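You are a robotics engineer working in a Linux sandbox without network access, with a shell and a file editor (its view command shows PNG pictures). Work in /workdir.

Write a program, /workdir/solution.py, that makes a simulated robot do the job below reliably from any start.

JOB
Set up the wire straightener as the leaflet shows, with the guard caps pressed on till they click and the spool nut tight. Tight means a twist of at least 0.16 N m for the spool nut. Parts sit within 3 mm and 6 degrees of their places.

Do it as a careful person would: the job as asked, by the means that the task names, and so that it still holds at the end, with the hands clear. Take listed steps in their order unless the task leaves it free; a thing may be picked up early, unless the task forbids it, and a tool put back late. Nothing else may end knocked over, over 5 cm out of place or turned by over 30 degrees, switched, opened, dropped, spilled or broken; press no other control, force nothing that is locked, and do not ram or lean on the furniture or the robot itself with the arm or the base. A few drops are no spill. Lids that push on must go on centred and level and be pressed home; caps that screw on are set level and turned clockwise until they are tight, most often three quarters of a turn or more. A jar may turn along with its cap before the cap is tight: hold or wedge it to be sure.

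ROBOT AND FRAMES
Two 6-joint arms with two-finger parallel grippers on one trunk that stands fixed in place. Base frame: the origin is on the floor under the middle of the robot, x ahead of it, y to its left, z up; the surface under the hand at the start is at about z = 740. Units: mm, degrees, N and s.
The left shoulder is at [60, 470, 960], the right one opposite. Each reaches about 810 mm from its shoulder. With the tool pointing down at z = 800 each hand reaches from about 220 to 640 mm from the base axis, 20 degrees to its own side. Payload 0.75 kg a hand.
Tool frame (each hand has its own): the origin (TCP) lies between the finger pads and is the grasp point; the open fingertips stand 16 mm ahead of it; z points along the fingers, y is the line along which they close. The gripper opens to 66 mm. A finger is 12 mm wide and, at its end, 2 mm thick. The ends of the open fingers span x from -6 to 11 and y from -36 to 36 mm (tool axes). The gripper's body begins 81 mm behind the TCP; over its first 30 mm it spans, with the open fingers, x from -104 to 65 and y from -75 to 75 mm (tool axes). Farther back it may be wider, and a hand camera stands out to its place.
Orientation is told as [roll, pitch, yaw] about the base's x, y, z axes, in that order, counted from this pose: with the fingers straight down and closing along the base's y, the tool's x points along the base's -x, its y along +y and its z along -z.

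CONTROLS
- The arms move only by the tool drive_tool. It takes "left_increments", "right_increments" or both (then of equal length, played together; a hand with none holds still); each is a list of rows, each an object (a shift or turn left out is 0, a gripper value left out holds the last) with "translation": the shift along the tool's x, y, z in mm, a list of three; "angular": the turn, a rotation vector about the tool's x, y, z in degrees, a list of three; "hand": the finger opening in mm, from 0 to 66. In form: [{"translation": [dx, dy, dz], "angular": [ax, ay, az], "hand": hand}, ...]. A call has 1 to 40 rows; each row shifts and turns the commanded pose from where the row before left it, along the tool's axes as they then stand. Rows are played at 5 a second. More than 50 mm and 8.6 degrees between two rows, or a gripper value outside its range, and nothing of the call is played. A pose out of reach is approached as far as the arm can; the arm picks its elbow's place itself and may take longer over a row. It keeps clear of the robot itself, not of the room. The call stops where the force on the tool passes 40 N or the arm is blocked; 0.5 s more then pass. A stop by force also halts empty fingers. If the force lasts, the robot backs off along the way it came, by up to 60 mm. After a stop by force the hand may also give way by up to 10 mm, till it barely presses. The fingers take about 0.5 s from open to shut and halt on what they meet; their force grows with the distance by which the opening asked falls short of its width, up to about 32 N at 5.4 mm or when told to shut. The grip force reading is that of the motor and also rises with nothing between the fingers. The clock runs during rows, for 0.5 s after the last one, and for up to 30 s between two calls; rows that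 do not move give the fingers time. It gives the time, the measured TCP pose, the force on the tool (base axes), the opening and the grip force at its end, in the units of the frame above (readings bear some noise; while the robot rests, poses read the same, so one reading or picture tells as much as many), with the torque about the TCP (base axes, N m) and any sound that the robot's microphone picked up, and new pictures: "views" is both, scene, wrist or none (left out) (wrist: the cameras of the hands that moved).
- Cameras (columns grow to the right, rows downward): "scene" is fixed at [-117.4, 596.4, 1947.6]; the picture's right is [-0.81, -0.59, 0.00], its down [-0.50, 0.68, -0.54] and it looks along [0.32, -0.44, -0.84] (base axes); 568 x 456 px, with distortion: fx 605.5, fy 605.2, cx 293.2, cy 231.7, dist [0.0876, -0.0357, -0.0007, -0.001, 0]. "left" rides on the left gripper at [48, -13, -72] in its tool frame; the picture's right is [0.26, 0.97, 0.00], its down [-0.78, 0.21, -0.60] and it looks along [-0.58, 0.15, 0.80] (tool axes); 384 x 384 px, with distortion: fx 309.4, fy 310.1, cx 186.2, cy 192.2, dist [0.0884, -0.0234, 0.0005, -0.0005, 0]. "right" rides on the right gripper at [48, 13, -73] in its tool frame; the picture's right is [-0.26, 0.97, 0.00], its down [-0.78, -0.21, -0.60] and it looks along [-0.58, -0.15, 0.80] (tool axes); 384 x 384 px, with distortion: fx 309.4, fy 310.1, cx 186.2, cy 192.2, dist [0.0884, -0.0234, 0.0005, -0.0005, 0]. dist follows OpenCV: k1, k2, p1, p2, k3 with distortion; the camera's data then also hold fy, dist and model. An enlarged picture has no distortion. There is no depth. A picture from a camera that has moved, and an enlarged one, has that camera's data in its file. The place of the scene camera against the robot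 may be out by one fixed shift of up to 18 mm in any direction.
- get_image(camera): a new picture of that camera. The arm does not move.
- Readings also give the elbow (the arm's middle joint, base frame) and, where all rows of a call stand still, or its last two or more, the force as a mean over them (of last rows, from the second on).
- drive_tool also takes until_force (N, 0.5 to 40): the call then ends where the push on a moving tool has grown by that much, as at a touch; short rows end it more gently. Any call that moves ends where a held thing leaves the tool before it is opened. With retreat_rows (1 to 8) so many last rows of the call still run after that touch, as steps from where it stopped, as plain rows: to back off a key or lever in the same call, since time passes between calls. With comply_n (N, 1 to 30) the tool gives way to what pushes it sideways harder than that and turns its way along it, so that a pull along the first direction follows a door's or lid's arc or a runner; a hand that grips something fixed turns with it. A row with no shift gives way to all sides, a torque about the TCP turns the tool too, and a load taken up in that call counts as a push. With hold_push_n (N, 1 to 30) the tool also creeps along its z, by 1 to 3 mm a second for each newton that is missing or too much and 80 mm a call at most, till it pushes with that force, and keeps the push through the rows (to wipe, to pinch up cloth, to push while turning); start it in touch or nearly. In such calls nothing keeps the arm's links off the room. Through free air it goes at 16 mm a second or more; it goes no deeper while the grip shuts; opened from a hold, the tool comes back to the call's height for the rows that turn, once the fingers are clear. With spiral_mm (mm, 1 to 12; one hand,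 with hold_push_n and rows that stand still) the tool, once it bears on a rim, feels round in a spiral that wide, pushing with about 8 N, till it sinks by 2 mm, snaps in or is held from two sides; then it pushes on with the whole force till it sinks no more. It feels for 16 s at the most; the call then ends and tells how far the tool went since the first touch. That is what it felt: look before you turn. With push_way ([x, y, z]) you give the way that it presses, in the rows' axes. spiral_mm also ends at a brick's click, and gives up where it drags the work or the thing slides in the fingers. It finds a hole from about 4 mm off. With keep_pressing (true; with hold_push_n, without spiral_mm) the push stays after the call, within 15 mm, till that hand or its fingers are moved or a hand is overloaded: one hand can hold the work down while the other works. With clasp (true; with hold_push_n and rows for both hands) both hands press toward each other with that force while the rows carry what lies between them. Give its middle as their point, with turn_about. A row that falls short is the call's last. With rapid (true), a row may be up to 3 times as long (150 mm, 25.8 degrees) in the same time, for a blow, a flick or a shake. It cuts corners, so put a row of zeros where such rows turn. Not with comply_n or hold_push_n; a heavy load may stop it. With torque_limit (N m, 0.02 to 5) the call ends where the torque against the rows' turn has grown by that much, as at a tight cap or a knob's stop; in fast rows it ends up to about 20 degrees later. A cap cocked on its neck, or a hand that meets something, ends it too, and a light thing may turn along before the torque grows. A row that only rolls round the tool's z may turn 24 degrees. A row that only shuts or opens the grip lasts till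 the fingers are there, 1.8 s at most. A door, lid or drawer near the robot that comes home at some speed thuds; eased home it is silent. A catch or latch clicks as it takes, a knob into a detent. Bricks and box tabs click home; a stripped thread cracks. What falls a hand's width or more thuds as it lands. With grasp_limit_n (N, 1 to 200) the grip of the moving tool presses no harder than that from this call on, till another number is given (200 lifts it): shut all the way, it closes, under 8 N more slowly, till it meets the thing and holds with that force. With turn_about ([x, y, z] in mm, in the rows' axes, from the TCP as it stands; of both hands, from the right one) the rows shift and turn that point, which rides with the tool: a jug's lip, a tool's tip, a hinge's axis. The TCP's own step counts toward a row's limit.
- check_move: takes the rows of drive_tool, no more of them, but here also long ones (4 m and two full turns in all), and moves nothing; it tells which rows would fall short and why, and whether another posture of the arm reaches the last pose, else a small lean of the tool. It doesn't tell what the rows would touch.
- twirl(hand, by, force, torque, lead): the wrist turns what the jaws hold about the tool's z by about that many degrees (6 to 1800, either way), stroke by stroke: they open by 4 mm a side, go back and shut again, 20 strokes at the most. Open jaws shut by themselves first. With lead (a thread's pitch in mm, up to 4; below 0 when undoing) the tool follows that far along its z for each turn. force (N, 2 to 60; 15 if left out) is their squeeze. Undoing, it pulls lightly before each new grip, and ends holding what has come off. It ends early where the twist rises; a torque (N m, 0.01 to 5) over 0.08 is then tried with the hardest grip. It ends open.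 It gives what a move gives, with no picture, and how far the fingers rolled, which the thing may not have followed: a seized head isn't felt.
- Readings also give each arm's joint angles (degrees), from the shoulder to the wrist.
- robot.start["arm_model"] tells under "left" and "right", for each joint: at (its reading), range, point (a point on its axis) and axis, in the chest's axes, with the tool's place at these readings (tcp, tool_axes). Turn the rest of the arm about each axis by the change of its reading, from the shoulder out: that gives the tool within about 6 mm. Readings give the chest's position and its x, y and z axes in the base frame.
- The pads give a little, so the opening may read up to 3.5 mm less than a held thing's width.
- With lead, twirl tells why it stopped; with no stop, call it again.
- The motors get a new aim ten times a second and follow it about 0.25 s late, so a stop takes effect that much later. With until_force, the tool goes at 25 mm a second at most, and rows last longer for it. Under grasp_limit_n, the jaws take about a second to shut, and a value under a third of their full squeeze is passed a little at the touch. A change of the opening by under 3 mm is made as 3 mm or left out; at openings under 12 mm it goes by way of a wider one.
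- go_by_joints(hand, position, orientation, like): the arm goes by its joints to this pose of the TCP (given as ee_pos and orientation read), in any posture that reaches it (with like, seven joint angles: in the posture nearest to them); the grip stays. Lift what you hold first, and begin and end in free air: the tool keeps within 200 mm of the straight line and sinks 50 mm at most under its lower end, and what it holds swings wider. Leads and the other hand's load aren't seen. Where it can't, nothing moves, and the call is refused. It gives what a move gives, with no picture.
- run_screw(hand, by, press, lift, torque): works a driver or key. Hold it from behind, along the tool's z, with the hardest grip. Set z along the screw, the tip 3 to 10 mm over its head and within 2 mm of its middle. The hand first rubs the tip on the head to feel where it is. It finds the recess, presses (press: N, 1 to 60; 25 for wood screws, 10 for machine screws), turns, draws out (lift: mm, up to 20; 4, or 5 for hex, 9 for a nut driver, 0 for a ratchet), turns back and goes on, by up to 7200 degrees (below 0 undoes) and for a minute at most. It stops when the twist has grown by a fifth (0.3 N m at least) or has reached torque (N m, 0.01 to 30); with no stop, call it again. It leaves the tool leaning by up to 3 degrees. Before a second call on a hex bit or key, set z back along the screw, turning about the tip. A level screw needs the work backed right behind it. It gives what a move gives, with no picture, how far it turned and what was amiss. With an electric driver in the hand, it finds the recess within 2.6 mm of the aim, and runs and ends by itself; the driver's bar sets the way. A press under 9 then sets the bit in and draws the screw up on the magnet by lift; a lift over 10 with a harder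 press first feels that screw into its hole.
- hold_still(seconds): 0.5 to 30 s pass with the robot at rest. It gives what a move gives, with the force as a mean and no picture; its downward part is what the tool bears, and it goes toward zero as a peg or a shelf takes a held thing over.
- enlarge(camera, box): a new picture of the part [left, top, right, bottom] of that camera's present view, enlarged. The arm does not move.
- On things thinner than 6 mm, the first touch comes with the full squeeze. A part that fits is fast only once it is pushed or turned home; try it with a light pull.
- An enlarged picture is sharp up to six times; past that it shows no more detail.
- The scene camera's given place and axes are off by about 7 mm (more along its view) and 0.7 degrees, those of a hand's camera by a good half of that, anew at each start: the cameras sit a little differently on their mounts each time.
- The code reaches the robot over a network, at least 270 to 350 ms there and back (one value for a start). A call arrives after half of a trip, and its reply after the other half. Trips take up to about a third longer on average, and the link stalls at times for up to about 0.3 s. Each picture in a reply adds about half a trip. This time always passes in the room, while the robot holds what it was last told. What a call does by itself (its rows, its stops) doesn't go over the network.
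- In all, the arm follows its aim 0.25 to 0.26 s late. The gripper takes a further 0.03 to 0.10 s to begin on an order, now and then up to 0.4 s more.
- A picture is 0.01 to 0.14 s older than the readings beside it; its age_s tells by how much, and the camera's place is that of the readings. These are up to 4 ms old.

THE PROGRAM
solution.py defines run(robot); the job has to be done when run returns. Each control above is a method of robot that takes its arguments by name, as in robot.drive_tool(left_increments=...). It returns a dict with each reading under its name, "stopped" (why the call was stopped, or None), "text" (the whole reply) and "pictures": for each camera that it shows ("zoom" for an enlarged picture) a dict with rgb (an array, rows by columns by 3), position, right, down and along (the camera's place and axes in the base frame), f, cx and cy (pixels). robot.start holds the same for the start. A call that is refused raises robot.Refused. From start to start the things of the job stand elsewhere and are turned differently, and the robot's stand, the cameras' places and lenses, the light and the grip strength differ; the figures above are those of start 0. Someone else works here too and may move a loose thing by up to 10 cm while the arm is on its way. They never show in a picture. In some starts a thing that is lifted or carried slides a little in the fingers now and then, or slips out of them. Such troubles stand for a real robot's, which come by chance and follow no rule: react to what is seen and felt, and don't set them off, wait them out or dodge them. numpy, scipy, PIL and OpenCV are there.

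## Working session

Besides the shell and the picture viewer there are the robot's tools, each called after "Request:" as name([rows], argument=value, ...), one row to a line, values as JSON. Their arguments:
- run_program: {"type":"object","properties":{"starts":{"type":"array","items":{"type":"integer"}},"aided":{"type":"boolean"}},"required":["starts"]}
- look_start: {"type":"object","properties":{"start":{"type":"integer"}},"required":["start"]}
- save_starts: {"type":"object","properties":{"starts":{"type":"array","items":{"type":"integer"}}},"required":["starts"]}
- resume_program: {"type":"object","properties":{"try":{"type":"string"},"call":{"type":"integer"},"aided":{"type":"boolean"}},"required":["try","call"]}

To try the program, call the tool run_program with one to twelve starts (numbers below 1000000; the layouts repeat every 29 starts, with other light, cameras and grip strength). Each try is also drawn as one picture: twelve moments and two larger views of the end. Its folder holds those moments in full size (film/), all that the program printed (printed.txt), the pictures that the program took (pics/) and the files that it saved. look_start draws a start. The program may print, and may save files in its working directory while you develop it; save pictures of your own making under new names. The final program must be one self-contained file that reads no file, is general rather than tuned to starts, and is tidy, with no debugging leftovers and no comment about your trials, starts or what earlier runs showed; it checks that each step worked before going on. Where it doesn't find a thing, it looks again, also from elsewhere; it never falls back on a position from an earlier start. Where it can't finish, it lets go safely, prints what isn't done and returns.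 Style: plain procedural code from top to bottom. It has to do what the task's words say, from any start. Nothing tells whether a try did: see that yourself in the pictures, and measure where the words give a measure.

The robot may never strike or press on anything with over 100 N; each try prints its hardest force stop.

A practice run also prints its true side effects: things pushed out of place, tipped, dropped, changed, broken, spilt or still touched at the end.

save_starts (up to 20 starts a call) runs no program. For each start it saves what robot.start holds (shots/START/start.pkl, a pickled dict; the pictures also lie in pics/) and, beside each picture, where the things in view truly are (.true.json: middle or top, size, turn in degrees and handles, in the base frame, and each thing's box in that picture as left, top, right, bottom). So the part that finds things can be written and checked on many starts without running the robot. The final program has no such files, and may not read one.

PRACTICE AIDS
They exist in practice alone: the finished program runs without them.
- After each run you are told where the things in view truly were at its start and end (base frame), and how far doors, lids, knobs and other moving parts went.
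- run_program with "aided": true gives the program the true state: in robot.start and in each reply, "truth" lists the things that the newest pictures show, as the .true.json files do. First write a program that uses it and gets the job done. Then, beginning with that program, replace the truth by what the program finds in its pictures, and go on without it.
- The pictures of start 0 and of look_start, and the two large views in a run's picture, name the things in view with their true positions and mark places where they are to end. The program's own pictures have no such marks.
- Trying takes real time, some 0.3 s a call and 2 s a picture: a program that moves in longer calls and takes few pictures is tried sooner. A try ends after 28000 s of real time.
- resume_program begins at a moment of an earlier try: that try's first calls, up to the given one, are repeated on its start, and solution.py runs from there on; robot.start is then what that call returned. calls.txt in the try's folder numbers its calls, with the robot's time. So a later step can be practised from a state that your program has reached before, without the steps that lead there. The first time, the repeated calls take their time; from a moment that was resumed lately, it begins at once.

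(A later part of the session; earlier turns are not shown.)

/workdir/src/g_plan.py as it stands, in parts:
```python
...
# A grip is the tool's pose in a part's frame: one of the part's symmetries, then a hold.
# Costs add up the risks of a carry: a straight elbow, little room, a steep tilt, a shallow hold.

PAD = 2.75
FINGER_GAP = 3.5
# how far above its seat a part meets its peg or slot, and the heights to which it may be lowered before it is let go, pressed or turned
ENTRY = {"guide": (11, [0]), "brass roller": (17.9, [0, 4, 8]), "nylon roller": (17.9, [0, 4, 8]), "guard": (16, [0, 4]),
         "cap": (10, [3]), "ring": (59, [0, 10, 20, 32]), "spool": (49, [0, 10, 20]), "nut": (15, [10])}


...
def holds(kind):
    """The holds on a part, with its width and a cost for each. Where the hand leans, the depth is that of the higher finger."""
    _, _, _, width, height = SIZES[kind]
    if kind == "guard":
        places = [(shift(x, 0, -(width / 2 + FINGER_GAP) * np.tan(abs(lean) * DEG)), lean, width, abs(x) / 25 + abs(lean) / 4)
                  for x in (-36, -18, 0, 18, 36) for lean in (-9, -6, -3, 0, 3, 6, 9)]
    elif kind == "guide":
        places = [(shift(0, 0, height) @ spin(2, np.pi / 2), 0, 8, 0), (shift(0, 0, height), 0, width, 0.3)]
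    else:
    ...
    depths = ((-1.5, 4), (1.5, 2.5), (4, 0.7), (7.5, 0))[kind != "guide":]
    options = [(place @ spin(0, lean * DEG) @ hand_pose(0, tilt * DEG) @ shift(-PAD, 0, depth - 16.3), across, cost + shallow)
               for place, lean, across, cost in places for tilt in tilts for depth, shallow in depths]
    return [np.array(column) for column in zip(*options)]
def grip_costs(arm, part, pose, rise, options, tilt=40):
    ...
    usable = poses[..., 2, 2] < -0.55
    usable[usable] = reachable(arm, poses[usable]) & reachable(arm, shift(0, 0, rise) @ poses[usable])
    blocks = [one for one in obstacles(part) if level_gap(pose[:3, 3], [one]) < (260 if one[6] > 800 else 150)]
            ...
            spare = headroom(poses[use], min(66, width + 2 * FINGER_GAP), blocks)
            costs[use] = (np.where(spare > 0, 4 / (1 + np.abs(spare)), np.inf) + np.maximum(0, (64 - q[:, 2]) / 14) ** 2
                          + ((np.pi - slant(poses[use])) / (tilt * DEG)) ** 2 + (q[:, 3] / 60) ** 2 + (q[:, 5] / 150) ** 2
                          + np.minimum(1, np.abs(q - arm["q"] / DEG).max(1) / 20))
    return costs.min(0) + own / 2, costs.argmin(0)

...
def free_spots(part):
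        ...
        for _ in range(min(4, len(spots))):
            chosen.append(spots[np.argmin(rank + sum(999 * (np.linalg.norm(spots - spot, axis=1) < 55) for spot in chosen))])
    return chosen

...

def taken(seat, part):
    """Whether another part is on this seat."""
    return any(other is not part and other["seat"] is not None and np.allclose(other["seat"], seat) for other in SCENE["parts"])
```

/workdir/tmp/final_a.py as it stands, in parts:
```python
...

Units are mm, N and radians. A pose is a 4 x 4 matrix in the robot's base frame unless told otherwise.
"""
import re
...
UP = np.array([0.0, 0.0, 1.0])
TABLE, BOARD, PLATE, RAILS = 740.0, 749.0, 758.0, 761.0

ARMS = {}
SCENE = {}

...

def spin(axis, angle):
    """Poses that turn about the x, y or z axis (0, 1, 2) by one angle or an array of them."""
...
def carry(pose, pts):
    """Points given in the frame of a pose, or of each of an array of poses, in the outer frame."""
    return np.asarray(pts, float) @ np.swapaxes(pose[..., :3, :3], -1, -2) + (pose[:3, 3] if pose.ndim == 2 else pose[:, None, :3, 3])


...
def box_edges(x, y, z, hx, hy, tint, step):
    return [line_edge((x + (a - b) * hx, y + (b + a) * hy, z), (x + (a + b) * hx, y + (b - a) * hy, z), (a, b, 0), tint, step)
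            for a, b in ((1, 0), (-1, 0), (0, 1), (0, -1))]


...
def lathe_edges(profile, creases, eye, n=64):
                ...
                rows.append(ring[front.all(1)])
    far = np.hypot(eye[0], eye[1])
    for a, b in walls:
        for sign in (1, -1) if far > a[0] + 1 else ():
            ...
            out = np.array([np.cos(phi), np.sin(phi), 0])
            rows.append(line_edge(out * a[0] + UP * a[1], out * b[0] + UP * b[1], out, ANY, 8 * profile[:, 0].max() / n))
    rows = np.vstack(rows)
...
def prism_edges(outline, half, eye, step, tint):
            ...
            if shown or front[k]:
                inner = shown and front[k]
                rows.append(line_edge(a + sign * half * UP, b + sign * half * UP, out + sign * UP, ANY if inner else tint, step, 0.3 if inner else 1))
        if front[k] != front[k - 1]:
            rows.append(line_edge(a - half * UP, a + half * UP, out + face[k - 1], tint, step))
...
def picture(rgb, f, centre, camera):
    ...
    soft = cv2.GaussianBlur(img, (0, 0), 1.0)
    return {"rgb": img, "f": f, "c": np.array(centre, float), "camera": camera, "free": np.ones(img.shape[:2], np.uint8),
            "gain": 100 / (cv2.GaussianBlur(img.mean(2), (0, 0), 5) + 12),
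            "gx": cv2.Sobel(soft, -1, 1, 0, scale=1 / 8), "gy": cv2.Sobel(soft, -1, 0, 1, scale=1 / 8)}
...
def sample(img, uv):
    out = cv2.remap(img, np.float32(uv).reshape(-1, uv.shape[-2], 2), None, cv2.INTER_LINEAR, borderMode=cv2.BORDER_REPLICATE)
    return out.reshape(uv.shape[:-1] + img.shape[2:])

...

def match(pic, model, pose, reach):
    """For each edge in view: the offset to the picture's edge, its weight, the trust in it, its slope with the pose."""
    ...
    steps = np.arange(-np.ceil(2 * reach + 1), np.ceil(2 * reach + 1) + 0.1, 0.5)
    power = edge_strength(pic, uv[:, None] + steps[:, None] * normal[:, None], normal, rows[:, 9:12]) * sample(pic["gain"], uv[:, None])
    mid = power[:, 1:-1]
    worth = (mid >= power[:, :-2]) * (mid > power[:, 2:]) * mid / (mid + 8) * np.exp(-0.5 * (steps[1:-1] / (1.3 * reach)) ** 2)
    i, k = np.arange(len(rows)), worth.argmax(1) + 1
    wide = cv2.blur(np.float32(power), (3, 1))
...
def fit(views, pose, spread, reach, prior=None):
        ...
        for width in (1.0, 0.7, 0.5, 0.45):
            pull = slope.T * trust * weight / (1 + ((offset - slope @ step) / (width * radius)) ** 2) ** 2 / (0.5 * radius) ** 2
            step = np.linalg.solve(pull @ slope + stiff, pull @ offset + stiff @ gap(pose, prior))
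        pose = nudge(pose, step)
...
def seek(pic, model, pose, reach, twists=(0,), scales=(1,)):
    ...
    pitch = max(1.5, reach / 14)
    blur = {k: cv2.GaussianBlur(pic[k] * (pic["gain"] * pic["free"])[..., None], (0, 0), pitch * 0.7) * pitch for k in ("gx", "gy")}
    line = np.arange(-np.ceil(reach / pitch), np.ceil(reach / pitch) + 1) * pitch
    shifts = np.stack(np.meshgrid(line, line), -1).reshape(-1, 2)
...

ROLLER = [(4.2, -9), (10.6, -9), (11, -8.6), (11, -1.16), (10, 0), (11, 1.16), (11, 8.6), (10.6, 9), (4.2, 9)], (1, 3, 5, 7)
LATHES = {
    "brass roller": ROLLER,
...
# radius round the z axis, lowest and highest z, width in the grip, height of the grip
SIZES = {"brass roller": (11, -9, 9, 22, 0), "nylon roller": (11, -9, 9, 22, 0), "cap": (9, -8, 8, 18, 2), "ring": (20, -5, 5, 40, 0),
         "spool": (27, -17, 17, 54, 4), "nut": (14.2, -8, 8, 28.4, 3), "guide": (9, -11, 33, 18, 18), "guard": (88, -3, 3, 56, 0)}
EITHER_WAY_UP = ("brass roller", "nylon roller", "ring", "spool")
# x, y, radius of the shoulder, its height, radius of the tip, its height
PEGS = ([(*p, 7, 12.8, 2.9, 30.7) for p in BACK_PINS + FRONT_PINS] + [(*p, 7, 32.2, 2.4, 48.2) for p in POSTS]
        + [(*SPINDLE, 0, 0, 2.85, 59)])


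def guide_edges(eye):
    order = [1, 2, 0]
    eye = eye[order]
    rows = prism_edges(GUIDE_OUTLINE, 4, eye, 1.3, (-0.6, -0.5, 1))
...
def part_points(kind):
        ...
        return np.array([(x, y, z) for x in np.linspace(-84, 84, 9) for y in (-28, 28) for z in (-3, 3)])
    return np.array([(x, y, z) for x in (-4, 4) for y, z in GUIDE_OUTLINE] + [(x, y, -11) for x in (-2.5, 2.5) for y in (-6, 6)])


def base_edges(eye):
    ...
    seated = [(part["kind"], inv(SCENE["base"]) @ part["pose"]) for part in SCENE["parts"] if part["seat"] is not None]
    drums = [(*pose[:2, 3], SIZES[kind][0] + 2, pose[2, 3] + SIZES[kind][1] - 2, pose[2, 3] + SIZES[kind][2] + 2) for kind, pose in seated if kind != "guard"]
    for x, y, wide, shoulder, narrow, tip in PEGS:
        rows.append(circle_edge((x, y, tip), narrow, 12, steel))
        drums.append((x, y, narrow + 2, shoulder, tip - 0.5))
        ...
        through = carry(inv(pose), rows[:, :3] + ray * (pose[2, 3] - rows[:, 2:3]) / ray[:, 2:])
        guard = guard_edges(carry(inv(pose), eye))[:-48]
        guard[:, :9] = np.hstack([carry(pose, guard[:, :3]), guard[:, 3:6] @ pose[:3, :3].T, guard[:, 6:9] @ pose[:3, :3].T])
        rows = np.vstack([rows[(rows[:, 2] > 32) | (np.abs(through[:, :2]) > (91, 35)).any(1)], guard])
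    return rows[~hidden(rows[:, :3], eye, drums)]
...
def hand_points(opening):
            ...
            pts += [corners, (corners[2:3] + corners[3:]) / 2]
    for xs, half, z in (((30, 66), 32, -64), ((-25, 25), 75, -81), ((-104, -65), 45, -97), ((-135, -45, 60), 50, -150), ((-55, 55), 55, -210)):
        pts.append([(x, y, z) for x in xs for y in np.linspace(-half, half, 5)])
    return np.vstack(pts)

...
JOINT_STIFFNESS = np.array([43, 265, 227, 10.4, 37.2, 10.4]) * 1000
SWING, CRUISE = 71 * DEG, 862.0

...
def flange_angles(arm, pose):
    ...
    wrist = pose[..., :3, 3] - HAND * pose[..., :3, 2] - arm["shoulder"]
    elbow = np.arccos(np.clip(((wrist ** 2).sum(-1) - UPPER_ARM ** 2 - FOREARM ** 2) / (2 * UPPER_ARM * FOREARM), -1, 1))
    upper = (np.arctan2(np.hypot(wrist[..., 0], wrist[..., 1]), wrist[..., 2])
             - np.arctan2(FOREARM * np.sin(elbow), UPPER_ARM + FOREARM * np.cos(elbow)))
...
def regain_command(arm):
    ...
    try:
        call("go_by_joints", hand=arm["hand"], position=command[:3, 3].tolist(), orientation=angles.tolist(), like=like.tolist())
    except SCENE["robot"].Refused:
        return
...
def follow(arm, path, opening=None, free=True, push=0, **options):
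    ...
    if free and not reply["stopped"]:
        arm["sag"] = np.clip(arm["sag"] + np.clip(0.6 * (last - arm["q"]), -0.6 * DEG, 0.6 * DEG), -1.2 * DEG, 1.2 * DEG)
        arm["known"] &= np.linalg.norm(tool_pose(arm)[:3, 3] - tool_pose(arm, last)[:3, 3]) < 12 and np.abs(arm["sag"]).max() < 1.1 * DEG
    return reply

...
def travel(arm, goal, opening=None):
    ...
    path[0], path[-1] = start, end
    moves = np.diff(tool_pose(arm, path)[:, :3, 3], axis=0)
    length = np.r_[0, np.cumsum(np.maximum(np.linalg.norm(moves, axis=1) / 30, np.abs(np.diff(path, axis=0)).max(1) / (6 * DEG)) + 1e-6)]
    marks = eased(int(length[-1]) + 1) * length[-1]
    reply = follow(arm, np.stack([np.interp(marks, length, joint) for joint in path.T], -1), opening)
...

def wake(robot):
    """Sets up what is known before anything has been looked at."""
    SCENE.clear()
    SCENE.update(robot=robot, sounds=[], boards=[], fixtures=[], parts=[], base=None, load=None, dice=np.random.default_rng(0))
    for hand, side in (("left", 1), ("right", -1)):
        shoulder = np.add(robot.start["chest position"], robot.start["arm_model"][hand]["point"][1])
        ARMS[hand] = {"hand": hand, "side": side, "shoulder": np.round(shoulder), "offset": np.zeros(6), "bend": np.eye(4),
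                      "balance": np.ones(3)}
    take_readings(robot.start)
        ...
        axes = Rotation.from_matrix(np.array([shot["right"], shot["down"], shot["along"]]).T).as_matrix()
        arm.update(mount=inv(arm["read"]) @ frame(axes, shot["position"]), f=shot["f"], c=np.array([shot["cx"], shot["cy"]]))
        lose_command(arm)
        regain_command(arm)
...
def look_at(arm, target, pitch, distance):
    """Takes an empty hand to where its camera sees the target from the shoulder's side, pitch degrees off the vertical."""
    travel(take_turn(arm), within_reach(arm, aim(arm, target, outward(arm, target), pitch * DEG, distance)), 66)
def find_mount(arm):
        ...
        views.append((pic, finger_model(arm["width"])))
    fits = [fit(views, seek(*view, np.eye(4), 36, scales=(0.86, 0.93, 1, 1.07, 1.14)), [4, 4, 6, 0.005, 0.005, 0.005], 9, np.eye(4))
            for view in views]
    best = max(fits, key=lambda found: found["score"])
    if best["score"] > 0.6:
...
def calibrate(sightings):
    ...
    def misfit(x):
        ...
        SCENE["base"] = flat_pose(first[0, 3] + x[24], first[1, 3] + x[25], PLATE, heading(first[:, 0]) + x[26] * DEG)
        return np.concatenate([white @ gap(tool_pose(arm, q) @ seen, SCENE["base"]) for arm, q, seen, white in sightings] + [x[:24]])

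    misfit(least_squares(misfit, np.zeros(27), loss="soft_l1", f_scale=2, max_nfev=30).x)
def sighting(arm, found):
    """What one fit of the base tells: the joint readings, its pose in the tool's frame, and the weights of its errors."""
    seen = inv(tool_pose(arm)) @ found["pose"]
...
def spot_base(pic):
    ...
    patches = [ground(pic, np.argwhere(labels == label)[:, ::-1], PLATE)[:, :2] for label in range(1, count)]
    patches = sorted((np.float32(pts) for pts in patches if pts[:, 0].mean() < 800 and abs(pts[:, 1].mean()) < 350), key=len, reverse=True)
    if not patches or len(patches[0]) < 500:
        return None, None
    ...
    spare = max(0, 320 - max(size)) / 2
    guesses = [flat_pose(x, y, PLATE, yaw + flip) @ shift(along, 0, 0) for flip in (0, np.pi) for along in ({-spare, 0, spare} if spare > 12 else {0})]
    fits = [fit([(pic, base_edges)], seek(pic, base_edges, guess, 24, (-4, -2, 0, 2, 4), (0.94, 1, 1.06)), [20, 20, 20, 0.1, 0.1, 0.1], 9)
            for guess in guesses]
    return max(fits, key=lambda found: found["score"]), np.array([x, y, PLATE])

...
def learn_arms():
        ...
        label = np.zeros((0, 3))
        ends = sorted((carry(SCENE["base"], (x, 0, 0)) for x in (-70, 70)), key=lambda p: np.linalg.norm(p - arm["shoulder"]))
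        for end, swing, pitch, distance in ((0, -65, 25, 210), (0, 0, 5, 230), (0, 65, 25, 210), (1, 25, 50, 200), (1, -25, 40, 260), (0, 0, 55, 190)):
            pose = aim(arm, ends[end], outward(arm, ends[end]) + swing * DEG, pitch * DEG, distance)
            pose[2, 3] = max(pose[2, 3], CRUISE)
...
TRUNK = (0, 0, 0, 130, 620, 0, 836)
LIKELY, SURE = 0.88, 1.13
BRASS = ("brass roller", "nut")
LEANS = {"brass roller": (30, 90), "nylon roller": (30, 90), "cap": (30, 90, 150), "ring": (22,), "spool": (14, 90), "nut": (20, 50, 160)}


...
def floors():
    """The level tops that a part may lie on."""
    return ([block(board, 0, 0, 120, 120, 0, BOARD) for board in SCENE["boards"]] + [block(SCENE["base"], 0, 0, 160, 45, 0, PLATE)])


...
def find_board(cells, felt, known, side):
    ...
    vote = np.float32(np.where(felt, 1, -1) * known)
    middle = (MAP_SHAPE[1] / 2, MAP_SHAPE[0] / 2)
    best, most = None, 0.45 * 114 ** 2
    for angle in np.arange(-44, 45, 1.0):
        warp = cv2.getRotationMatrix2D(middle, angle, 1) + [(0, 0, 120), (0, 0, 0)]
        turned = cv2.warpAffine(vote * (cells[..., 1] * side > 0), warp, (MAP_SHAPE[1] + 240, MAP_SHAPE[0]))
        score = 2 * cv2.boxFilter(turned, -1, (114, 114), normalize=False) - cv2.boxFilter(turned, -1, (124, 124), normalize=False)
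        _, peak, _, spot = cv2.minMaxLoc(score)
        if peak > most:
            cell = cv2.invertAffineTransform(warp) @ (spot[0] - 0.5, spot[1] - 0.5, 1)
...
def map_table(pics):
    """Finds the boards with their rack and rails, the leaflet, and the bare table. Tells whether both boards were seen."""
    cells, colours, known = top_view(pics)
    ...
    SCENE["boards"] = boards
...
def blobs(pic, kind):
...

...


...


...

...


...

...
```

```bash
cd /workdir; cat > tmp/e1.py <<'EOF'
import sys; sys.path.insert(0,'/workdir/tmp')
from ed import *
# ---- a_geom
sub('a_geom','''Units are mm, N and radians. A pose is a 4 x 4 matrix in the robot's base frame unless told otherwise.
''','''The hand cameras find the base and the parts by fitting edge models of them. The arms are calibrated on the base first,
since their readings are some degrees off. Each part is then taken, carried to its seat, felt into place and checked.

Units are mm, N and radians. A pose is a 4 x 4 matrix in the robot's frame unless told otherwise; "the base" is always
that of the straightener.
''')
sub('a_geom','''TABLE, BOARD, PLATE, RAILS =''','''# heights of the table, of the boards that the parts lie on, of the base's plate and of the rails under the guard
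TABLE, BOARD, PLATE, RAILS =''')
sub('a_geom','''ARMS = {}
SCENE = {}''','''# what has been learned so far about each arm and about the things on the table
ARMS = {}
SCENE = {}''')
sub('a_geom','''    return np.asarray(pts, float) @ np.swapaxes(pose[..., :3, :3], -1, -2) + (pose[:3, 3] if pose.ndim == 2 else pose[:, None, :3, 3])
''','''    origin = pose[:3, 3] if pose.ndim == 2 else pose[:, None, :3, 3]
    return np.asarray(pts, float) @ np.swapaxes(pose[..., :3, :3], -1, -2) + origin
''')
# ---- b_vision
sub('b_vision','''    return [line_edge((x + (a - b) * hx, y + (b + a) * hy, z), (x + (a + b) * hx, y + (b - a) * hy, z), (a, b, 0), tint, step)
            for a, b''','''    return [line_edge((x + (a - b) * hx, y + (b + a) * hy, z), (x + (a + b) * hx, y + (b - a) * hy, z),
                      (a, b, 0), tint, step)
            for a, b''')
sub('b_vision','''    far = np.hypot(eye[0], eye[1])
''','''    far, step = np.hypot(eye[0], eye[1]), 8 * profile[:, 0].max() / n
''')
sub('b_vision','out, ANY, 8 * profile[:, 0].max() / n))','out, ANY, step))')
sub('b_vision','''                inner = shown and front[k]
                rows.append(line_edge(a + sign * half * UP, b + sign * half * UP, out + sign * UP, ANY if inner else tint, step, 0.3 if inner else 1))
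''','''                colour, weight = (ANY, 0.3) if shown and front[k] else (tint, 1)
                rise = sign * half * UP
                rows.append(line_edge(a + rise, b + rise, out + sign * UP, colour, step, weight))
''')
sub('b_vision','''"camera": camera, "free": np.ones(img.shape[:2], np.uint8),
            "gain": 100''','''"camera": camera,
            "free": np.ones(img.shape[:2], np.uint8), "gain": 100''')
sub('b_vision','''    out = cv2.remap(img, np.float32(uv).reshape(-1, uv.shape[-2], 2), None, cv2.INTER_LINEAR, borderMode=cv2.BORDER_REPLICATE)
''','''    places = np.float32(uv).reshape(-1, uv.shape[-2], 2)
    out = cv2.remap(img, places, None, cv2.INTER_LINEAR, borderMode=cv2.BORDER_REPLICATE)
''')
sub('b_vision','''    power = edge_strength(pic, uv[:, None] + steps[:, None] * normal[:, None], normal, rows[:, 9:12]) * sample(pic["gain"], uv[:, None])
    mid = power[:, 1:-1]
    worth = (mid >= power[:, :-2]) * (mid > power[:, 2:]) * mid / (mid + 8) * np.exp(-0.5 * (steps[1:-1] / (1.3 * reach)) ** 2)
''','''    probes = uv[:, None] + steps[:, None] * normal[:, None]
    power = edge_strength(pic, probes, normal, rows[:, 9:12]) * sample(pic["gain"], uv[:, None])
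    mid = power[:, 1:-1]
    peaks = (mid >= power[:, :-2]) & (mid > power[:, 2:])
    worth = peaks * mid / (mid + 8) * np.exp(-0.5 * (steps[1:-1] / (1.3 * reach)) ** 2)
''')
sub('b_vision','''            pull = slope.T * trust * weight / (1 + ((offset - slope @ step) / (width * radius)) ** 2) ** 2 / (0.5 * radius) ** 2
''','''            miss = (offset - slope @ step) / (width * radius)
            pull = slope.T * trust * weight / (1 + miss ** 2) ** 2 / (0.5 * radius) ** 2
''')
sub('b_vision','''    blur = {k: cv2.GaussianBlur(pic[k] * (pic["gain"] * pic["free"])[..., None], (0, 0), pitch * 0.7) * pitch for k in ("gx", "gy")}
''','''    blur = {k: soft_slope(pic, k, pitch * 0.7) * pitch for k in ("gx", "gy")}
''')
sub('b_vision','''def match(pic''','''def soft_slope(pic, way, blur):
    """A picture's slope along "gx" or "gy", evened out for brightness and blurred."""
    return cv2.GaussianBlur(pic[way] * (pic["gain"] * pic["free"])[..., None], (0, 0), blur)


def match(pic''')
# ---- c_models
sub('c_models','''ROLLER = [(4.2, -9), (10.6, -9), (11, -8.6), (11, -1.16), (10, 0), (11, 1.16), (11, 8.6), (10.6, 9), (4.2, 9)], (1, 3, 5, 7)
LATHES''','''# the profile of each turned part, and which of its corners show as creases
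ROLLER = ([(4.2, -9), (10.6, -9), (11, -8.6), (11, -1.16), (10, 0), (11, 1.16), (11, 8.6), (10.6, 9), (4.2, 9)],
          (1, 3, 5, 7))
LATHES''')
sub('c_models','''SIZES = {"brass roller": (11, -9, 9, 22, 0), "nylon roller": (11, -9, 9, 22, 0), "cap": (9, -8, 8, 18, 2), "ring": (20, -5, 5, 40, 0),
         "spool": (27, -17, 17, 54, 4), "nut": (14.2, -8, 8, 28.4, 3), "guide": (9, -11, 33, 18, 18), "guard": (88, -3, 3, 56, 0)}
''','''SIZES = {
    "brass roller": (11, -9, 9, 22, 0),
    "nylon roller": (11, -9, 9, 22, 0),
    "cap": (9, -8, 8, 18, 2),
    "ring": (20, -5, 5, 40, 0),
    "spool": (27, -17, 17, 54, 4),
    "nut": (14.2, -8, 8, 28.4, 3),
    "guide": (9, -11, 33, 18, 18),
    "guard": (88, -3, 3, 56, 0),
}
''')
sub('c_models','''        + [(*SPINDLE, 0, 0, 2.85, 59)])
''','''        + [(*SPINDLE, 0, 0, 2.85, 59)])
# where the fingers end along the tool's z, and the middle of their pads along its x
TIP, PAD = 16.3, 2.75
''')
sub('g_plan','PAD = 2.75\n','')
sub('c_models','''    return np.array([(x, y, z) for x in (-4, 4) for y, z in GUIDE_OUTLINE] + [(x, y, -11) for x in (-2.5, 2.5) for y in (-6, 6)])
''','''    tang = [(x, y, -11) for x in (-2.5, 2.5) for y in (-6, 6)]
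    return np.array([(x, y, z) for x in (-4, 4) for y, z in GUIDE_OUTLINE] + tang)
''')
sub('c_models','''    drums = [(*pose[:2, 3], SIZES[kind][0] + 2, pose[2, 3] + SIZES[kind][1] - 2, pose[2, 3] + SIZES[kind][2] + 2) for kind, pose in seated if kind != "guard"]
''','''    drums = [(*pose[:2, 3], SIZES[kind][0] + 2, pose[2, 3] + SIZES[kind][1] - 2, pose[2, 3] + SIZES[kind][2] + 2)
             for kind, pose in seated if kind != "guard"]
''')
sub('c_models','''        guard = guard_edges(carry(inv(pose), eye))[:-48]
        guard[:, :9] = np.hstack([carry(pose, guard[:, :3]), guard[:, 3:6] @ pose[:3, :3].T, guard[:, 6:9] @ pose[:3, :3].T])
''','''        guard, rot = guard_edges(carry(inv(pose), eye))[:-48], pose[:3, :3]
        guard[:, :9] = np.hstack([carry(pose, guard[:, :3]), guard[:, 3:6] @ rot.T, guard[:, 6:9] @ rot.T])
''')
sub('c_models','''    for xs, half, z in (((30, 66), 32, -64), ((-25, 25), 75, -81), ((-104, -65), 45, -97), ((-135, -45, 60), 50, -150), ((-55, 55), 55, -210)):
''','''    for xs, half, z in (((30, 66), 32, -64), ((-25, 25), 75, -81), ((-104, -65), 45, -97),
                        ((-135, -45, 60), 50, -150), ((-55, 55), 55, -210)):
''')
# ---- d_arm
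sub('d_arm','''SWING, CRUISE =''','''# how far an arm may swing in front of the trunk, and the height at which the fingers clear all on the table
SWING, CRUISE =''')
sub('d_arm','''    elbow = np.arccos(np.clip(((wrist ** 2).sum(-1) - UPPER_ARM ** 2 - FOREARM ** 2) / (2 * UPPER_ARM * FOREARM), -1, 1))
''','''    cosine = ((wrist ** 2).sum(-1) - UPPER_ARM ** 2 - FOREARM ** 2) / (2 * UPPER_ARM * FOREARM)
    elbow = np.arccos(np.clip(cosine, -1, 1))
''')
sub('d_arm','''orientation=angles.tolist(), like=''','''orientation=angles.tolist(),
             like=''')
sub('d_arm','''        arm["sag"] = np.clip(arm["sag"] + np.clip(0.6 * (last - arm["q"]), -0.6 * DEG, 0.6 * DEG), -1.2 * DEG, 1.2 * DEG)
        arm["known"] &= np.linalg.norm(tool_pose(arm)[:3, 3] - tool_pose(arm, last)[:3, 3]) < 12 and np.abs(arm["sag"]).max() < 1.1 * DEG
''','''        lag = np.clip(0.6 * (last - arm["q"]), -0.6 * DEG, 0.6 * DEG)
        arm["sag"] = np.clip(arm["sag"] + lag, -1.2 * DEG, 1.2 * DEG)
        miss = np.linalg.norm(tool_pose(arm)[:3, 3] - tool_pose(arm, last)[:3, 3])
        arm["known"] &= miss < 12 and np.abs(arm["sag"]).max() < 1.1 * DEG
''')
sub('d_arm','''    moves = np.diff(tool_pose(arm, path)[:, :3, 3], axis=0)
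    length = np.r_[0, np.cumsum(np.maximum(np.linalg.norm(moves, axis=1) / 30, np.abs(np.diff(path, axis=0)).max(1) / (6 * DEG)) + 1e-6)]
''','''    moves = np.linalg.norm(np.diff(tool_pose(arm, path)[:, :3, 3], axis=0), axis=1)
    turns = np.abs(np.diff(path, axis=0)).max(1)
    length = np.r_[0, np.cumsum(np.maximum(moves / 30, turns / (6 * DEG)) + 1e-6)]
''')
# ---- e_calib
sub('e_calib','''base=None, load=None, dice=''','''base=None, load=None,
                 dice=''')
sub('e_calib','''"offset": np.zeros(6), "bend": np.eye(4),
                      "balance"''','''"offset": np.zeros(6),
                      "bend": np.eye(4), "balance"''')
sub('e_calib','''        arm.update(mount=inv(arm["read"]) @ frame(axes, shot["position"]), f=shot["f"], c=np.array([shot["cx"], shot["cy"]]))
''','''        mount = inv(arm["read"]) @ frame(axes, shot["position"])
        arm.update(mount=mount, f=shot["f"], c=np.array([shot["cx"], shot["cy"]]))
''')
sub('e_calib','''Takes an empty hand to where its camera sees the target from the shoulder's side, pitch degrees off the vertical.''','''Aims an empty hand's camera at the target from the shoulder's side, pitch degrees off the vertical.''')
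sub('e_calib','''    fits = [fit(views, seek(*view, np.eye(4), 36, scales=(0.86, 0.93, 1, 1.07, 1.14)), [4, 4, 6, 0.005, 0.005, 0.005], 9, np.eye(4))
            for view in views]
''','''    starts = [seek(pic, model, np.eye(4), 36, scales=(0.86, 0.93, 1, 1.07, 1.14)) for pic, model in views]
    fits = [fit(views, start, [4, 4, 6, 0.005, 0.005, 0.005], 9, np.eye(4)) for start in starts]
''')
sub('e_calib','''        return np.concatenate([white @ gap(tool_pose(arm, q) @ seen, SCENE["base"]) for arm, q, seen, white in sightings] + [x[:24]])
''','''        errors = [weights @ gap(tool_pose(arm, q) @ seen, SCENE["base"]) for arm, q, seen, weights in sightings]
        return np.concatenate(errors + [x[:24]])
''')
sub('e_calib','''What one fit of the base tells: the joint readings, its pose in the tool's frame, and the weights of its errors.''','''What a fit of the base tells: the joint readings, its pose in the tool's frame, and its errors' weights.''')
sub('e_calib','''    patches = sorted((np.float32(pts) for pts in patches if pts[:, 0].mean() < 800 and abs(pts[:, 1].mean()) < 350), key=len, reverse=True)
''','''    patches = [np.float32(pts) for pts in patches if pts[:, 0].mean() < 800 and abs(pts[:, 1].mean()) < 350]
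    patches.sort(key=len, reverse=True)
''')
sub('e_calib','''    guesses = [flat_pose(x, y, PLATE, yaw + flip) @ shift(along, 0, 0) for flip in (0, np.pi) for along in ({-spare, 0, spare} if spare > 12 else {0})]
    fits = [fit([(pic, base_edges)], seek(pic, base_edges, guess, 24, (-4, -2, 0, 2, 4), (0.94, 1, 1.06)), [20, 20, 20, 0.1, 0.1, 0.1], 9)
            for guess in guesses]
''','''    poses = [flat_pose(x, y, PLATE, yaw + flip) @ shift(along, 0, 0)
             for flip in (0, np.pi) for along in ((0, -spare, spare) if spare > 12 else (0,))]
    starts = [seek(pic, base_edges, pose, 24, (-4, -2, 0, 2, 4), (0.94, 1, 1.06)) for pose in poses]
    fits = [fit([(pic, base_edges)], start, [20, 20, 20, 0.1, 0.1, 0.1], 9) for start in starts]
''')
sub('e_calib','''        ends = sorted((carry(SCENE["base"], (x, 0, 0)) for x in (-70, 70)), key=lambda p: np.linalg.norm(p - arm["shoulder"]))
        for end, swing, pitch, distance in ((0, -65, 25, 210), (0, 0, 5, 230), (0, 65, 25, 210), (1, 25, 50, 200), (1, -25, 40, 260), (0, 0, 55, 190)):
''','''        ends = [carry(SCENE["base"], (x, 0, 0)) for x in (-70, 70)]
        ends.sort(key=lambda end: np.linalg.norm(end - arm["shoulder"]))
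        for end, swing, pitch, distance in BASE_VIEWS:
''')
sub('e_calib','''
def wake(robot)''','''
# views of the base: its nearer or farther end, the swing round it and the pitch in degrees, the camera's distance
BASE_VIEWS = ((0, -65, 25, 210), (0, 0, 5, 230), (0, 65, 25, 210), (1, 25, 50, 200), (1, -25, 40, 260), (0, 0, 55, 190))


def wake(robot)''')
EOF
./py tmp/e1.py
cat > tmp/e2.py <<'EOF'
import sys; sys.path.insert(0,'/workdir/tmp')
from ed import *
# ---- f_survey
sub('f_survey','''LIKELY, SURE = 0.88, 1.13
''','''# where a hand goes to look over its side of the table: x, y and its tilt in degrees
TABLE_VIEWS = ((330, 380, -15), (470, 380, -15), (470, 180, -15), (330, 180, -15), (280, 40, -15), (400, 0, 0))
# the worth of a fit from which a part is believed, and from which no better one is looked for
LIKELY, SURE = 0.88, 1.13
''')
sub('f_survey','''LEANS = {"brass roller": (30, 90), "nylon roller": (30, 90), "cap": (30, 90, 150), "ring": (22,), "spool": (14, 90), "nut": (20, 50, 160)}
''','''# the angles at which a turned part may lean on a board's edge or lie on its side
LEANS = {"brass roller": (30, 90), "nylon roller": (30, 90), "cap": (30, 90, 150), "ring": (22,), "spool": (14, 90),
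         "nut": (20, 50, 160)}
''')
sub('f_survey','''    return ([block(board, 0, 0, 120, 120, 0, BOARD) for board in SCENE["boards"]] + [block(SCENE["base"], 0, 0, 160, 45, 0, PLATE)])
''','''    boards = [block(board, 0, 0, 120, 120, 0, BOARD) for board in SCENE["boards"]]
    return boards + [block(SCENE["base"], 0, 0, 160, 45, 0, PLATE)]
''')
sub('f_survey','''    middle = (MAP_SHAPE[1] / 2, MAP_SHAPE[0] / 2)''','''    centre = (MAP_SHAPE[1] / 2, MAP_SHAPE[0] / 2)''')
sub('f_survey','getRotationMatrix2D(middle,','getRotationMatrix2D(centre,')
sub('f_survey','''        score = 2 * cv2.boxFilter(turned, -1, (114, 114), normalize=False) - cv2.boxFilter(turned, -1, (124, 124), normalize=False)
        _, peak, _, spot = cv2.minMaxLoc(score)
''','''        inner, outer = (cv2.boxFilter(turned, -1, (size, size), normalize=False) for size in (114, 124))
        _, peak, _, spot = cv2.minMaxLoc(2 * inner - outer)
''')
sub('f_survey','''Finds the boards with their rack and rails, the leaflet, and the bare table. Tells whether both boards were seen.''','''Finds the boards with their rack and rails, the leaflet and the bare table. Tells whether it saw both boards.''')
sub('f_survey','''    fixtures = [block(boards[0], -75, -52.5, 17, 60, 0, 763), (400, boards[1][1, 3] - 500, 0, 900, 200, 0, 2000)]
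    fixtures += [block(boards[1], 80, y, 41, 6, 0, RAILS) for y in (-42, 42)]
''','''    rack, wall = block(boards[0], -75, -52.5, 17, 60, 0, 763), (400, boards[1][1, 3] - 500, 0, 900, 200, 0, 2000)
    fixtures = [rack, wall] + [block(boards[1], 80, y, 41, 6, 0, RAILS) for y in (-42, 42)]
''')
sub('f_survey','''    _, labels, stats, _ = cv2.connectedComponentsWithStats(cv2.morphologyEx(np.uint8(paper), cv2.MORPH_OPEN, np.ones((4, 4), np.uint8)))
''','''    paper = cv2.morphologyEx(np.uint8(paper), cv2.MORPH_OPEN, np.ones((4, 4), np.uint8))
    _, labels, stats, _ = cv2.connectedComponentsWithStats(paper)
''')
setfn('f_survey','tinted','''
def against_surround(pic, tone, size):
    """How much a tone stands out from the median round it, taken over a square of so many 48ths of the picture."""
    filled = np.where(pic["free"] > 0, tone, np.median(tone[pic["free"] > 0]))
    small = np.uint8(cv2.resize(filled, (48, 48), interpolation=cv2.INTER_AREA) * 40)
    return tone - cv2.resize(cv2.medianBlur(small, size), tone.shape[::-1]) / 40


def tinted(pic, kind, blur=1.0):
    """The pixels that have the colour of this kind of part."""
    bright, red, yellow = log_colours(pic, blur)
    golden = (yellow - 1.2 * red > 0.38) & (red > -0.08)
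    if kind == "nylon roller":
        mask = (against_surround(pic, bright - yellow, 15) > 0.28) & (yellow < 0.2)
    elif kind in ("cap", "spool"):
        dark = against_surround(pic, bright + np.maximum(red, 0), 31 if kind == "spool" else 15) < -0.6
        mask = dark & (yellow < 0.35) & (yellow > -0.2) & (red > -0.2) | (kind == "spool") & golden
    elif kind == "guard":
        mask = (red > 0.4) & (red < 0.8) & (yellow > 0.45) & (yellow - 1.2 * red < 0.38)
    else:
        mask = {"guide": yellow < -0.25, "ring": red > 0.8}.get(kind, golden)
    return np.uint8(mask & (pic["free"] > 0))
''')
sub('f_survey','''        shaped = area > 1 and short < 100 if kind == "guard" else 0.3 < area < 3 and short > 0.4 * width and long < 2.6 * width
''','''        if kind == "guard":
            shaped = area > 1 and short < 100
        else:
            shaped = 0.3 < area < 3 and short > 0.4 * width and long < 2.6 * width
''')
sub('f_survey','''"spread": ground(pic, uv, height), "low"''','''"spread": ground(pic, uv, height),
                          "low"''')
sub('f_survey','''The place, if any, where a picture shows a level disc like the spool's flange, which may shine in any shade of grey.''','''The place, if any, where a picture shows a level disc like the spool's flange, which shines in any grey.''')
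sub('f_survey','''sample(cv2.GaussianBlur(pic[k] * (pic["gain"] * pic["free"])[..., None], (0, 0), 1.5), rim)''','''sample(soft_slope(pic, k, 1.5), rim)''')
sub('f_survey','''    return [{"place": places[score.argmax()] - 9 * UP, "whole": True}] * int(score.max() > 0.42)
''','''    return [{"place": places[score.argmax()] - 9 * UP, "whole": True}] if score.max() > 0.42 else []
''')
sub('f_survey','''        flat = [resting(kind, spin(2, yaw) @ spin(1, np.pi / 2), blob["low"]) @ shift(0, 0, -13) for yaw in np.arange(18) * 20 * DEG]
''','''        flat = [resting(kind, spin(2, yaw) @ spin(1, np.pi / 2), blob["low"]) @ shift(0, 0, -13)
                for yaw in np.arange(18) * 20 * DEG]
''')
sub('f_survey','''        yaws = np.arange(0, 180 if kind in EITHER_WAY_UP else 360, 22.5) if lean == 90 else np.arange(0, 360, 45 if lean > 20 else 72)
''','''        if lean == 90:
            yaws = np.arange(0, 180 if kind in EITHER_WAY_UP else 360, 22.5)
        else:
            yaws = np.arange(0, 360, 45 if lean > 20 else 72)
''')
sub('f_survey','''    shape = np.zeros_like(mask)
    cv2.fillConvexPoly(shape, cv2.convexHull(np.int32(project(pic, carry(pose, part_points(kind)[:30 if kind == "guide" else None])))), 1)
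''','''    shape, body = np.zeros_like(mask), part_points(kind)[:2 * len(GUIDE_OUTLINE) if kind == "guide" else None]
    cv2.fillConvexPoly(shape, cv2.convexHull(np.int32(project(pic, carry(pose, body)))), 1)
''')
sub('f_survey','''        found = fit([(pic, model)], seek(pic, model, pose, reach), np.r_[6, 6, 6, 0.012 + 0.2 * (np.abs(pose[2, :3]) if level else np.ones(3))], 12)
        found["worth"] = found["score"] + 0.2 * overlap(pic, mask, kind, found["pose"]) + 0.2 * np.log(np.clip(found["count"], 1, 150) / 100) + 0.15 * level
''','''        spread = np.r_[6, 6, 6, 0.012 + 0.2 * (np.abs(pose[2, :3]) if level else np.ones(3))]
        found = fit([(pic, model)], seek(pic, model, pose, reach), spread, 12)
        found["worth"] = (found["score"] + 0.2 * overlap(pic, mask, kind, found["pose"])
                          + 0.2 * np.log(np.clip(found["count"], 1, 150) / 100) + 0.15 * level)
''')
sub('f_survey','''    return sorted((part for part in SCENE["parts"] if part["kind"] == kind and part["seat"] is None), key=lambda part: -part["worth"])
''','''    loose = [part for part in SCENE["parts"] if part["kind"] == kind and part["seat"] is None]
    return sorted(loose, key=lambda part: -part["worth"])


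def shows_at(pic, part, place):
    """Whether a known part is what a picture shows at this place."""
    outline = cv2.convexHull(np.float32(project(pic, carry(part["pose"], part_points(part["kind"])))))
    return cv2.pointPolygonTest(outline, tuple(project(pic, place)), True) > -5
''')
sub('f_survey','''            uv = tuple(project(view, blob["place"]))
            outlines = [cv2.convexHull(np.float32(project(view, carry(part["pose"], part_points(part["kind"]))))) for part in SCENE["parts"]]
            near = [part for part, outline in zip(SCENE["parts"], outlines) if cv2.pointPolygonTest(outline, uv, True) > -5]
''','''            near = [part for part in SCENE["parts"] if shows_at(view, part, blob["place"])]
''')
sub('f_survey','''            part = max((read_part(alike, pic, guesses(alike, blob)) for alike in (BRASS if kind in BRASS else [kind])), key=lambda part: part["worth"])
''','''            readings = [read_part(alike, pic, guesses(alike, blob)) for alike in (BRASS if kind in BRASS else [kind])]
            part = max(readings, key=lambda reading: reading["worth"])
''')
setfn('f_survey','survey','''
def survey():
    """Maps the table and notes the parts on and round the boards. Tells whether the map is complete."""
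    pics, back = [], SCENE["base"][0, 3] + 230
    expected = {"left": ("spool", "ring", "guide", "nut", "cap"), "right": ("guard", "brass roller", "nylon roller")}
    for more in ((0, 0, 0), (50, 60, 40)):
        for hand, arm in ARMS.items():
            for x, y, tilt in TABLE_VIEWS:
                place = np.add((x, y, 1000), more) * (1, arm["side"], 1)
                travel(arm, within_reach(arm, shift(*place) @ hand_pose(0, tilt * DEG)), 66)
                kinds = expected[hand] if y > 100 else ()
                pics.append(scan(arm, kinds, lambda spot: spot[1] * arm["side"] > 100 and spot[0] < back))
            park(arm)
        if map_table(pics):
            return True
    return False
''')
# ---- g_plan
sub('g_plan','''# how far above its seat a part meets its peg or slot, and the heights to which it may be lowered before it is let go, pressed or turned
ENTRY = {"guide": (11, [0]), "brass roller": (17.9, [0, 4, 8]), "nylon roller": (17.9, [0, 4, 8]), "guard": (16, [0, 4]),
         "cap": (10, [3]), "ring": (59, [0, 10, 20, 32]), "spool": (49, [0, 10, 20]), "nut": (15, [10])}
''','''# how far above its seat a part meets its peg or slot, and the heights at which it may be let go, pressed or turned
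ENTRY = {
    "brass roller": (17.9, [0, 4, 8]),
    "nylon roller": (17.9, [0, 4, 8]),
    "cap": (10, [3]),
    "ring": (59, [0, 10, 20, 32]),
    "spool": (49, [0, 10, 20]),
    "nut": (15, [10]),
    "guide": (11, [0]),
    "guard": (16, [0, 4]),
}
''')
sub('g_plan','''The holds on a part, with its width and a cost for each. Where the hand leans, the depth is that of the higher finger.''','''The holds on a part, each with its width and a cost. Where the hand leans, the depth is the higher finger's.''')
sub('g_plan','''        places = [(shift(x, 0, -(width / 2 + FINGER_GAP) * np.tan(abs(lean) * DEG)), lean, width, abs(x) / 25 + abs(lean) / 4)
''','''        half = width / 2 + FINGER_GAP
        places = [(shift(x, 0, -half * np.tan(abs(lean) * DEG)), lean, width, abs(x) / 25 + abs(lean) / 4)
''')
sub('g_plan','''shift(-PAD, 0, depth - 16.3), across, cost + shallow)
               for''','''shift(-PAD, 0, depth - TIP),
                across, cost + shallow)
               for''')
sub('g_plan','''            costs[use] = (np.where(spare > 0, 4 / (1 + np.abs(spare)), np.inf) + np.maximum(0, (64 - q[:, 2]) / 14) ** 2
                          + ((np.pi - slant(poses[use])) / (tilt * DEG)) ** 2 + (q[:, 3] / 60) ** 2 + (q[:, 5] / 150) ** 2
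                          + np.minimum(1, np.abs(q - arm["q"] / DEG).max(1) / 20))
''','''            cramped = np.where(spare > 0, 4 / (1 + np.abs(spare)), np.inf)
            stretched = np.maximum(0, (64 - q[:, 2]) / 14) ** 2
            tilted = ((np.pi - slant(poses[use])) / (tilt * DEG)) ** 2
            away = np.minimum(1, np.abs(q - arm["q"] / DEG).max(1) / 20)
            costs[use] = cramped + stretched + tilted + (q[:, 3] / 60) ** 2 + (q[:, 5] / 150) ** 2 + away
''')
sub('g_plan','''            chosen.append(spots[np.argmin(rank + sum(999 * (np.linalg.norm(spots - spot, axis=1) < 55) for spot in chosen))])
''','''            crowded = sum(999 * (np.linalg.norm(spots - spot, axis=1) < 55) for spot in chosen)
            chosen.append(spots[np.argmin(rank + crowded)])
''')
setfn('g_plan','plan','''
def rate_station(part, station, options, first):
    """Notes what each hold of either hand costs at a station, and with which of the part's symmetries."""
    kind, lift, on_table = part["kind"], station["lift"], station["seat"] is None
    entry, lifts = ENTRY[kind]
    rise, tilt = (30, 40) if on_table else (entry + 15 - lift, 16 if kind == "cap" else 32)
    both = [grip_costs(arm, part, raised(station["pose"], lift), rise, options, tilt) for arm in ARMS.values()]
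    costs, turns = (np.concatenate(column) for column in zip(*both))
    wobbly = kind == "guide" and on_table and not first and station["pose"][2, 2] > 0.9
    station.update(costs=costs + max(0, lift - lifts[0]) / (entry / 2) + 12 * wobbly, turns=turns)


def plan(part, seat, doubt):
    """The first carry on the cheapest way to a seat, or None. Doubt shuffles the costs, to try other holds."""
    kind, base = part["kind"], SCENE["base"]
    options = holds(kind)
    stations = [{"pose": grounded(part), "seat": None, "lift": 0}]
    stations += [{"pose": base @ seat, "seat": seat, "lift": lift} for lift in ENTRY[kind][1]]
    goals = np.arange(1, len(stations))
    for detours in (False, True):
        if detours:
            slots = [shift(x, y, 0) for x, y in SLOTS if kind == "guide" and not taken(shift(x, y, 0), part)]
            stations += [{"pose": base @ slot, "seat": slot, "lift": 0} for slot in slots]
            stations += [{"pose": pose, "seat": None, "lift": 0} for pose in stopovers(part)]
        for station in stations:
            if "costs" not in station:
                rate_station(part, station, options, station is stations[0])
        costs = np.array([station["costs"] for station in stations]) + doubt
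        steps = 3 + np.array([(row + costs).min(1) for row in costs])
        left = np.where(np.isin(np.arange(len(stations)), goals), 0, np.inf)
        for _ in range(3):
            left = np.minimum(left, (steps + left).min(1))
        stop = 1 + np.argmin((steps[0] + left)[1:])
        if steps[0, stop] + left[stop] < costs[0].min() + costs[goals].min() + 9:
            break
    if np.isinf(steps[0, stop] + left[stop]):
        return None
    choice = np.argmin(costs[0] + costs[stop])
    hand, hold = divmod(choice, len(options[0]))
    grip, put = (symmetries(kind)[stations[k]["turns"][choice]] @ options[0][hold] for k in (0, stop))
    return dict(stations[stop], arm=list(ARMS.values())[hand], grip=grip, put=put, width=options[1][hold])
''')
setfn('g_plan','taken','')
sub('g_plan','''def rate_station(''','''def taken(seat, part):
    """Whether another part is on this seat."""
    others = [other for other in SCENE["parts"] if other is not part and other["seat"] is not None]
    return any(np.allclose(other["seat"], seat) for other in others)


def rate_station(''')
sub('g_plan','''reachable(arm, shift(0, 0, rise) @ poses[usable])''','''reachable(arm, raised(poses[usable], rise))''')
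sub('g_plan','''# Costs add up the risks''','''# A station is a pose that a part may be carried to: on a seat, or on the table on its way there.
# Costs add up the risks''')
sub('h_act','''def raised(pose, height):
    return shift(0, 0, height) @ pose


''','')
sub('a_geom','''def spin(''','''def raised(pose, height):
    return shift(0, 0, height) @ pose


def spin(''')
EOF
./py tmp/e2.py; tail -c 300 src/g_plan.py | cat -A | tail -5
```

```text
    hand, hold = divmod(choice, len(options[0]))$
    grip, put = (symmetries(kind)[stations[k]["turns"][choice]] @ options[0][hold] for k in (0, stop))$
    return dict(stations[stop], arm=list(ARMS.values())[hand], grip=grip, put=put, width=options[1][hold])$
$
$
```

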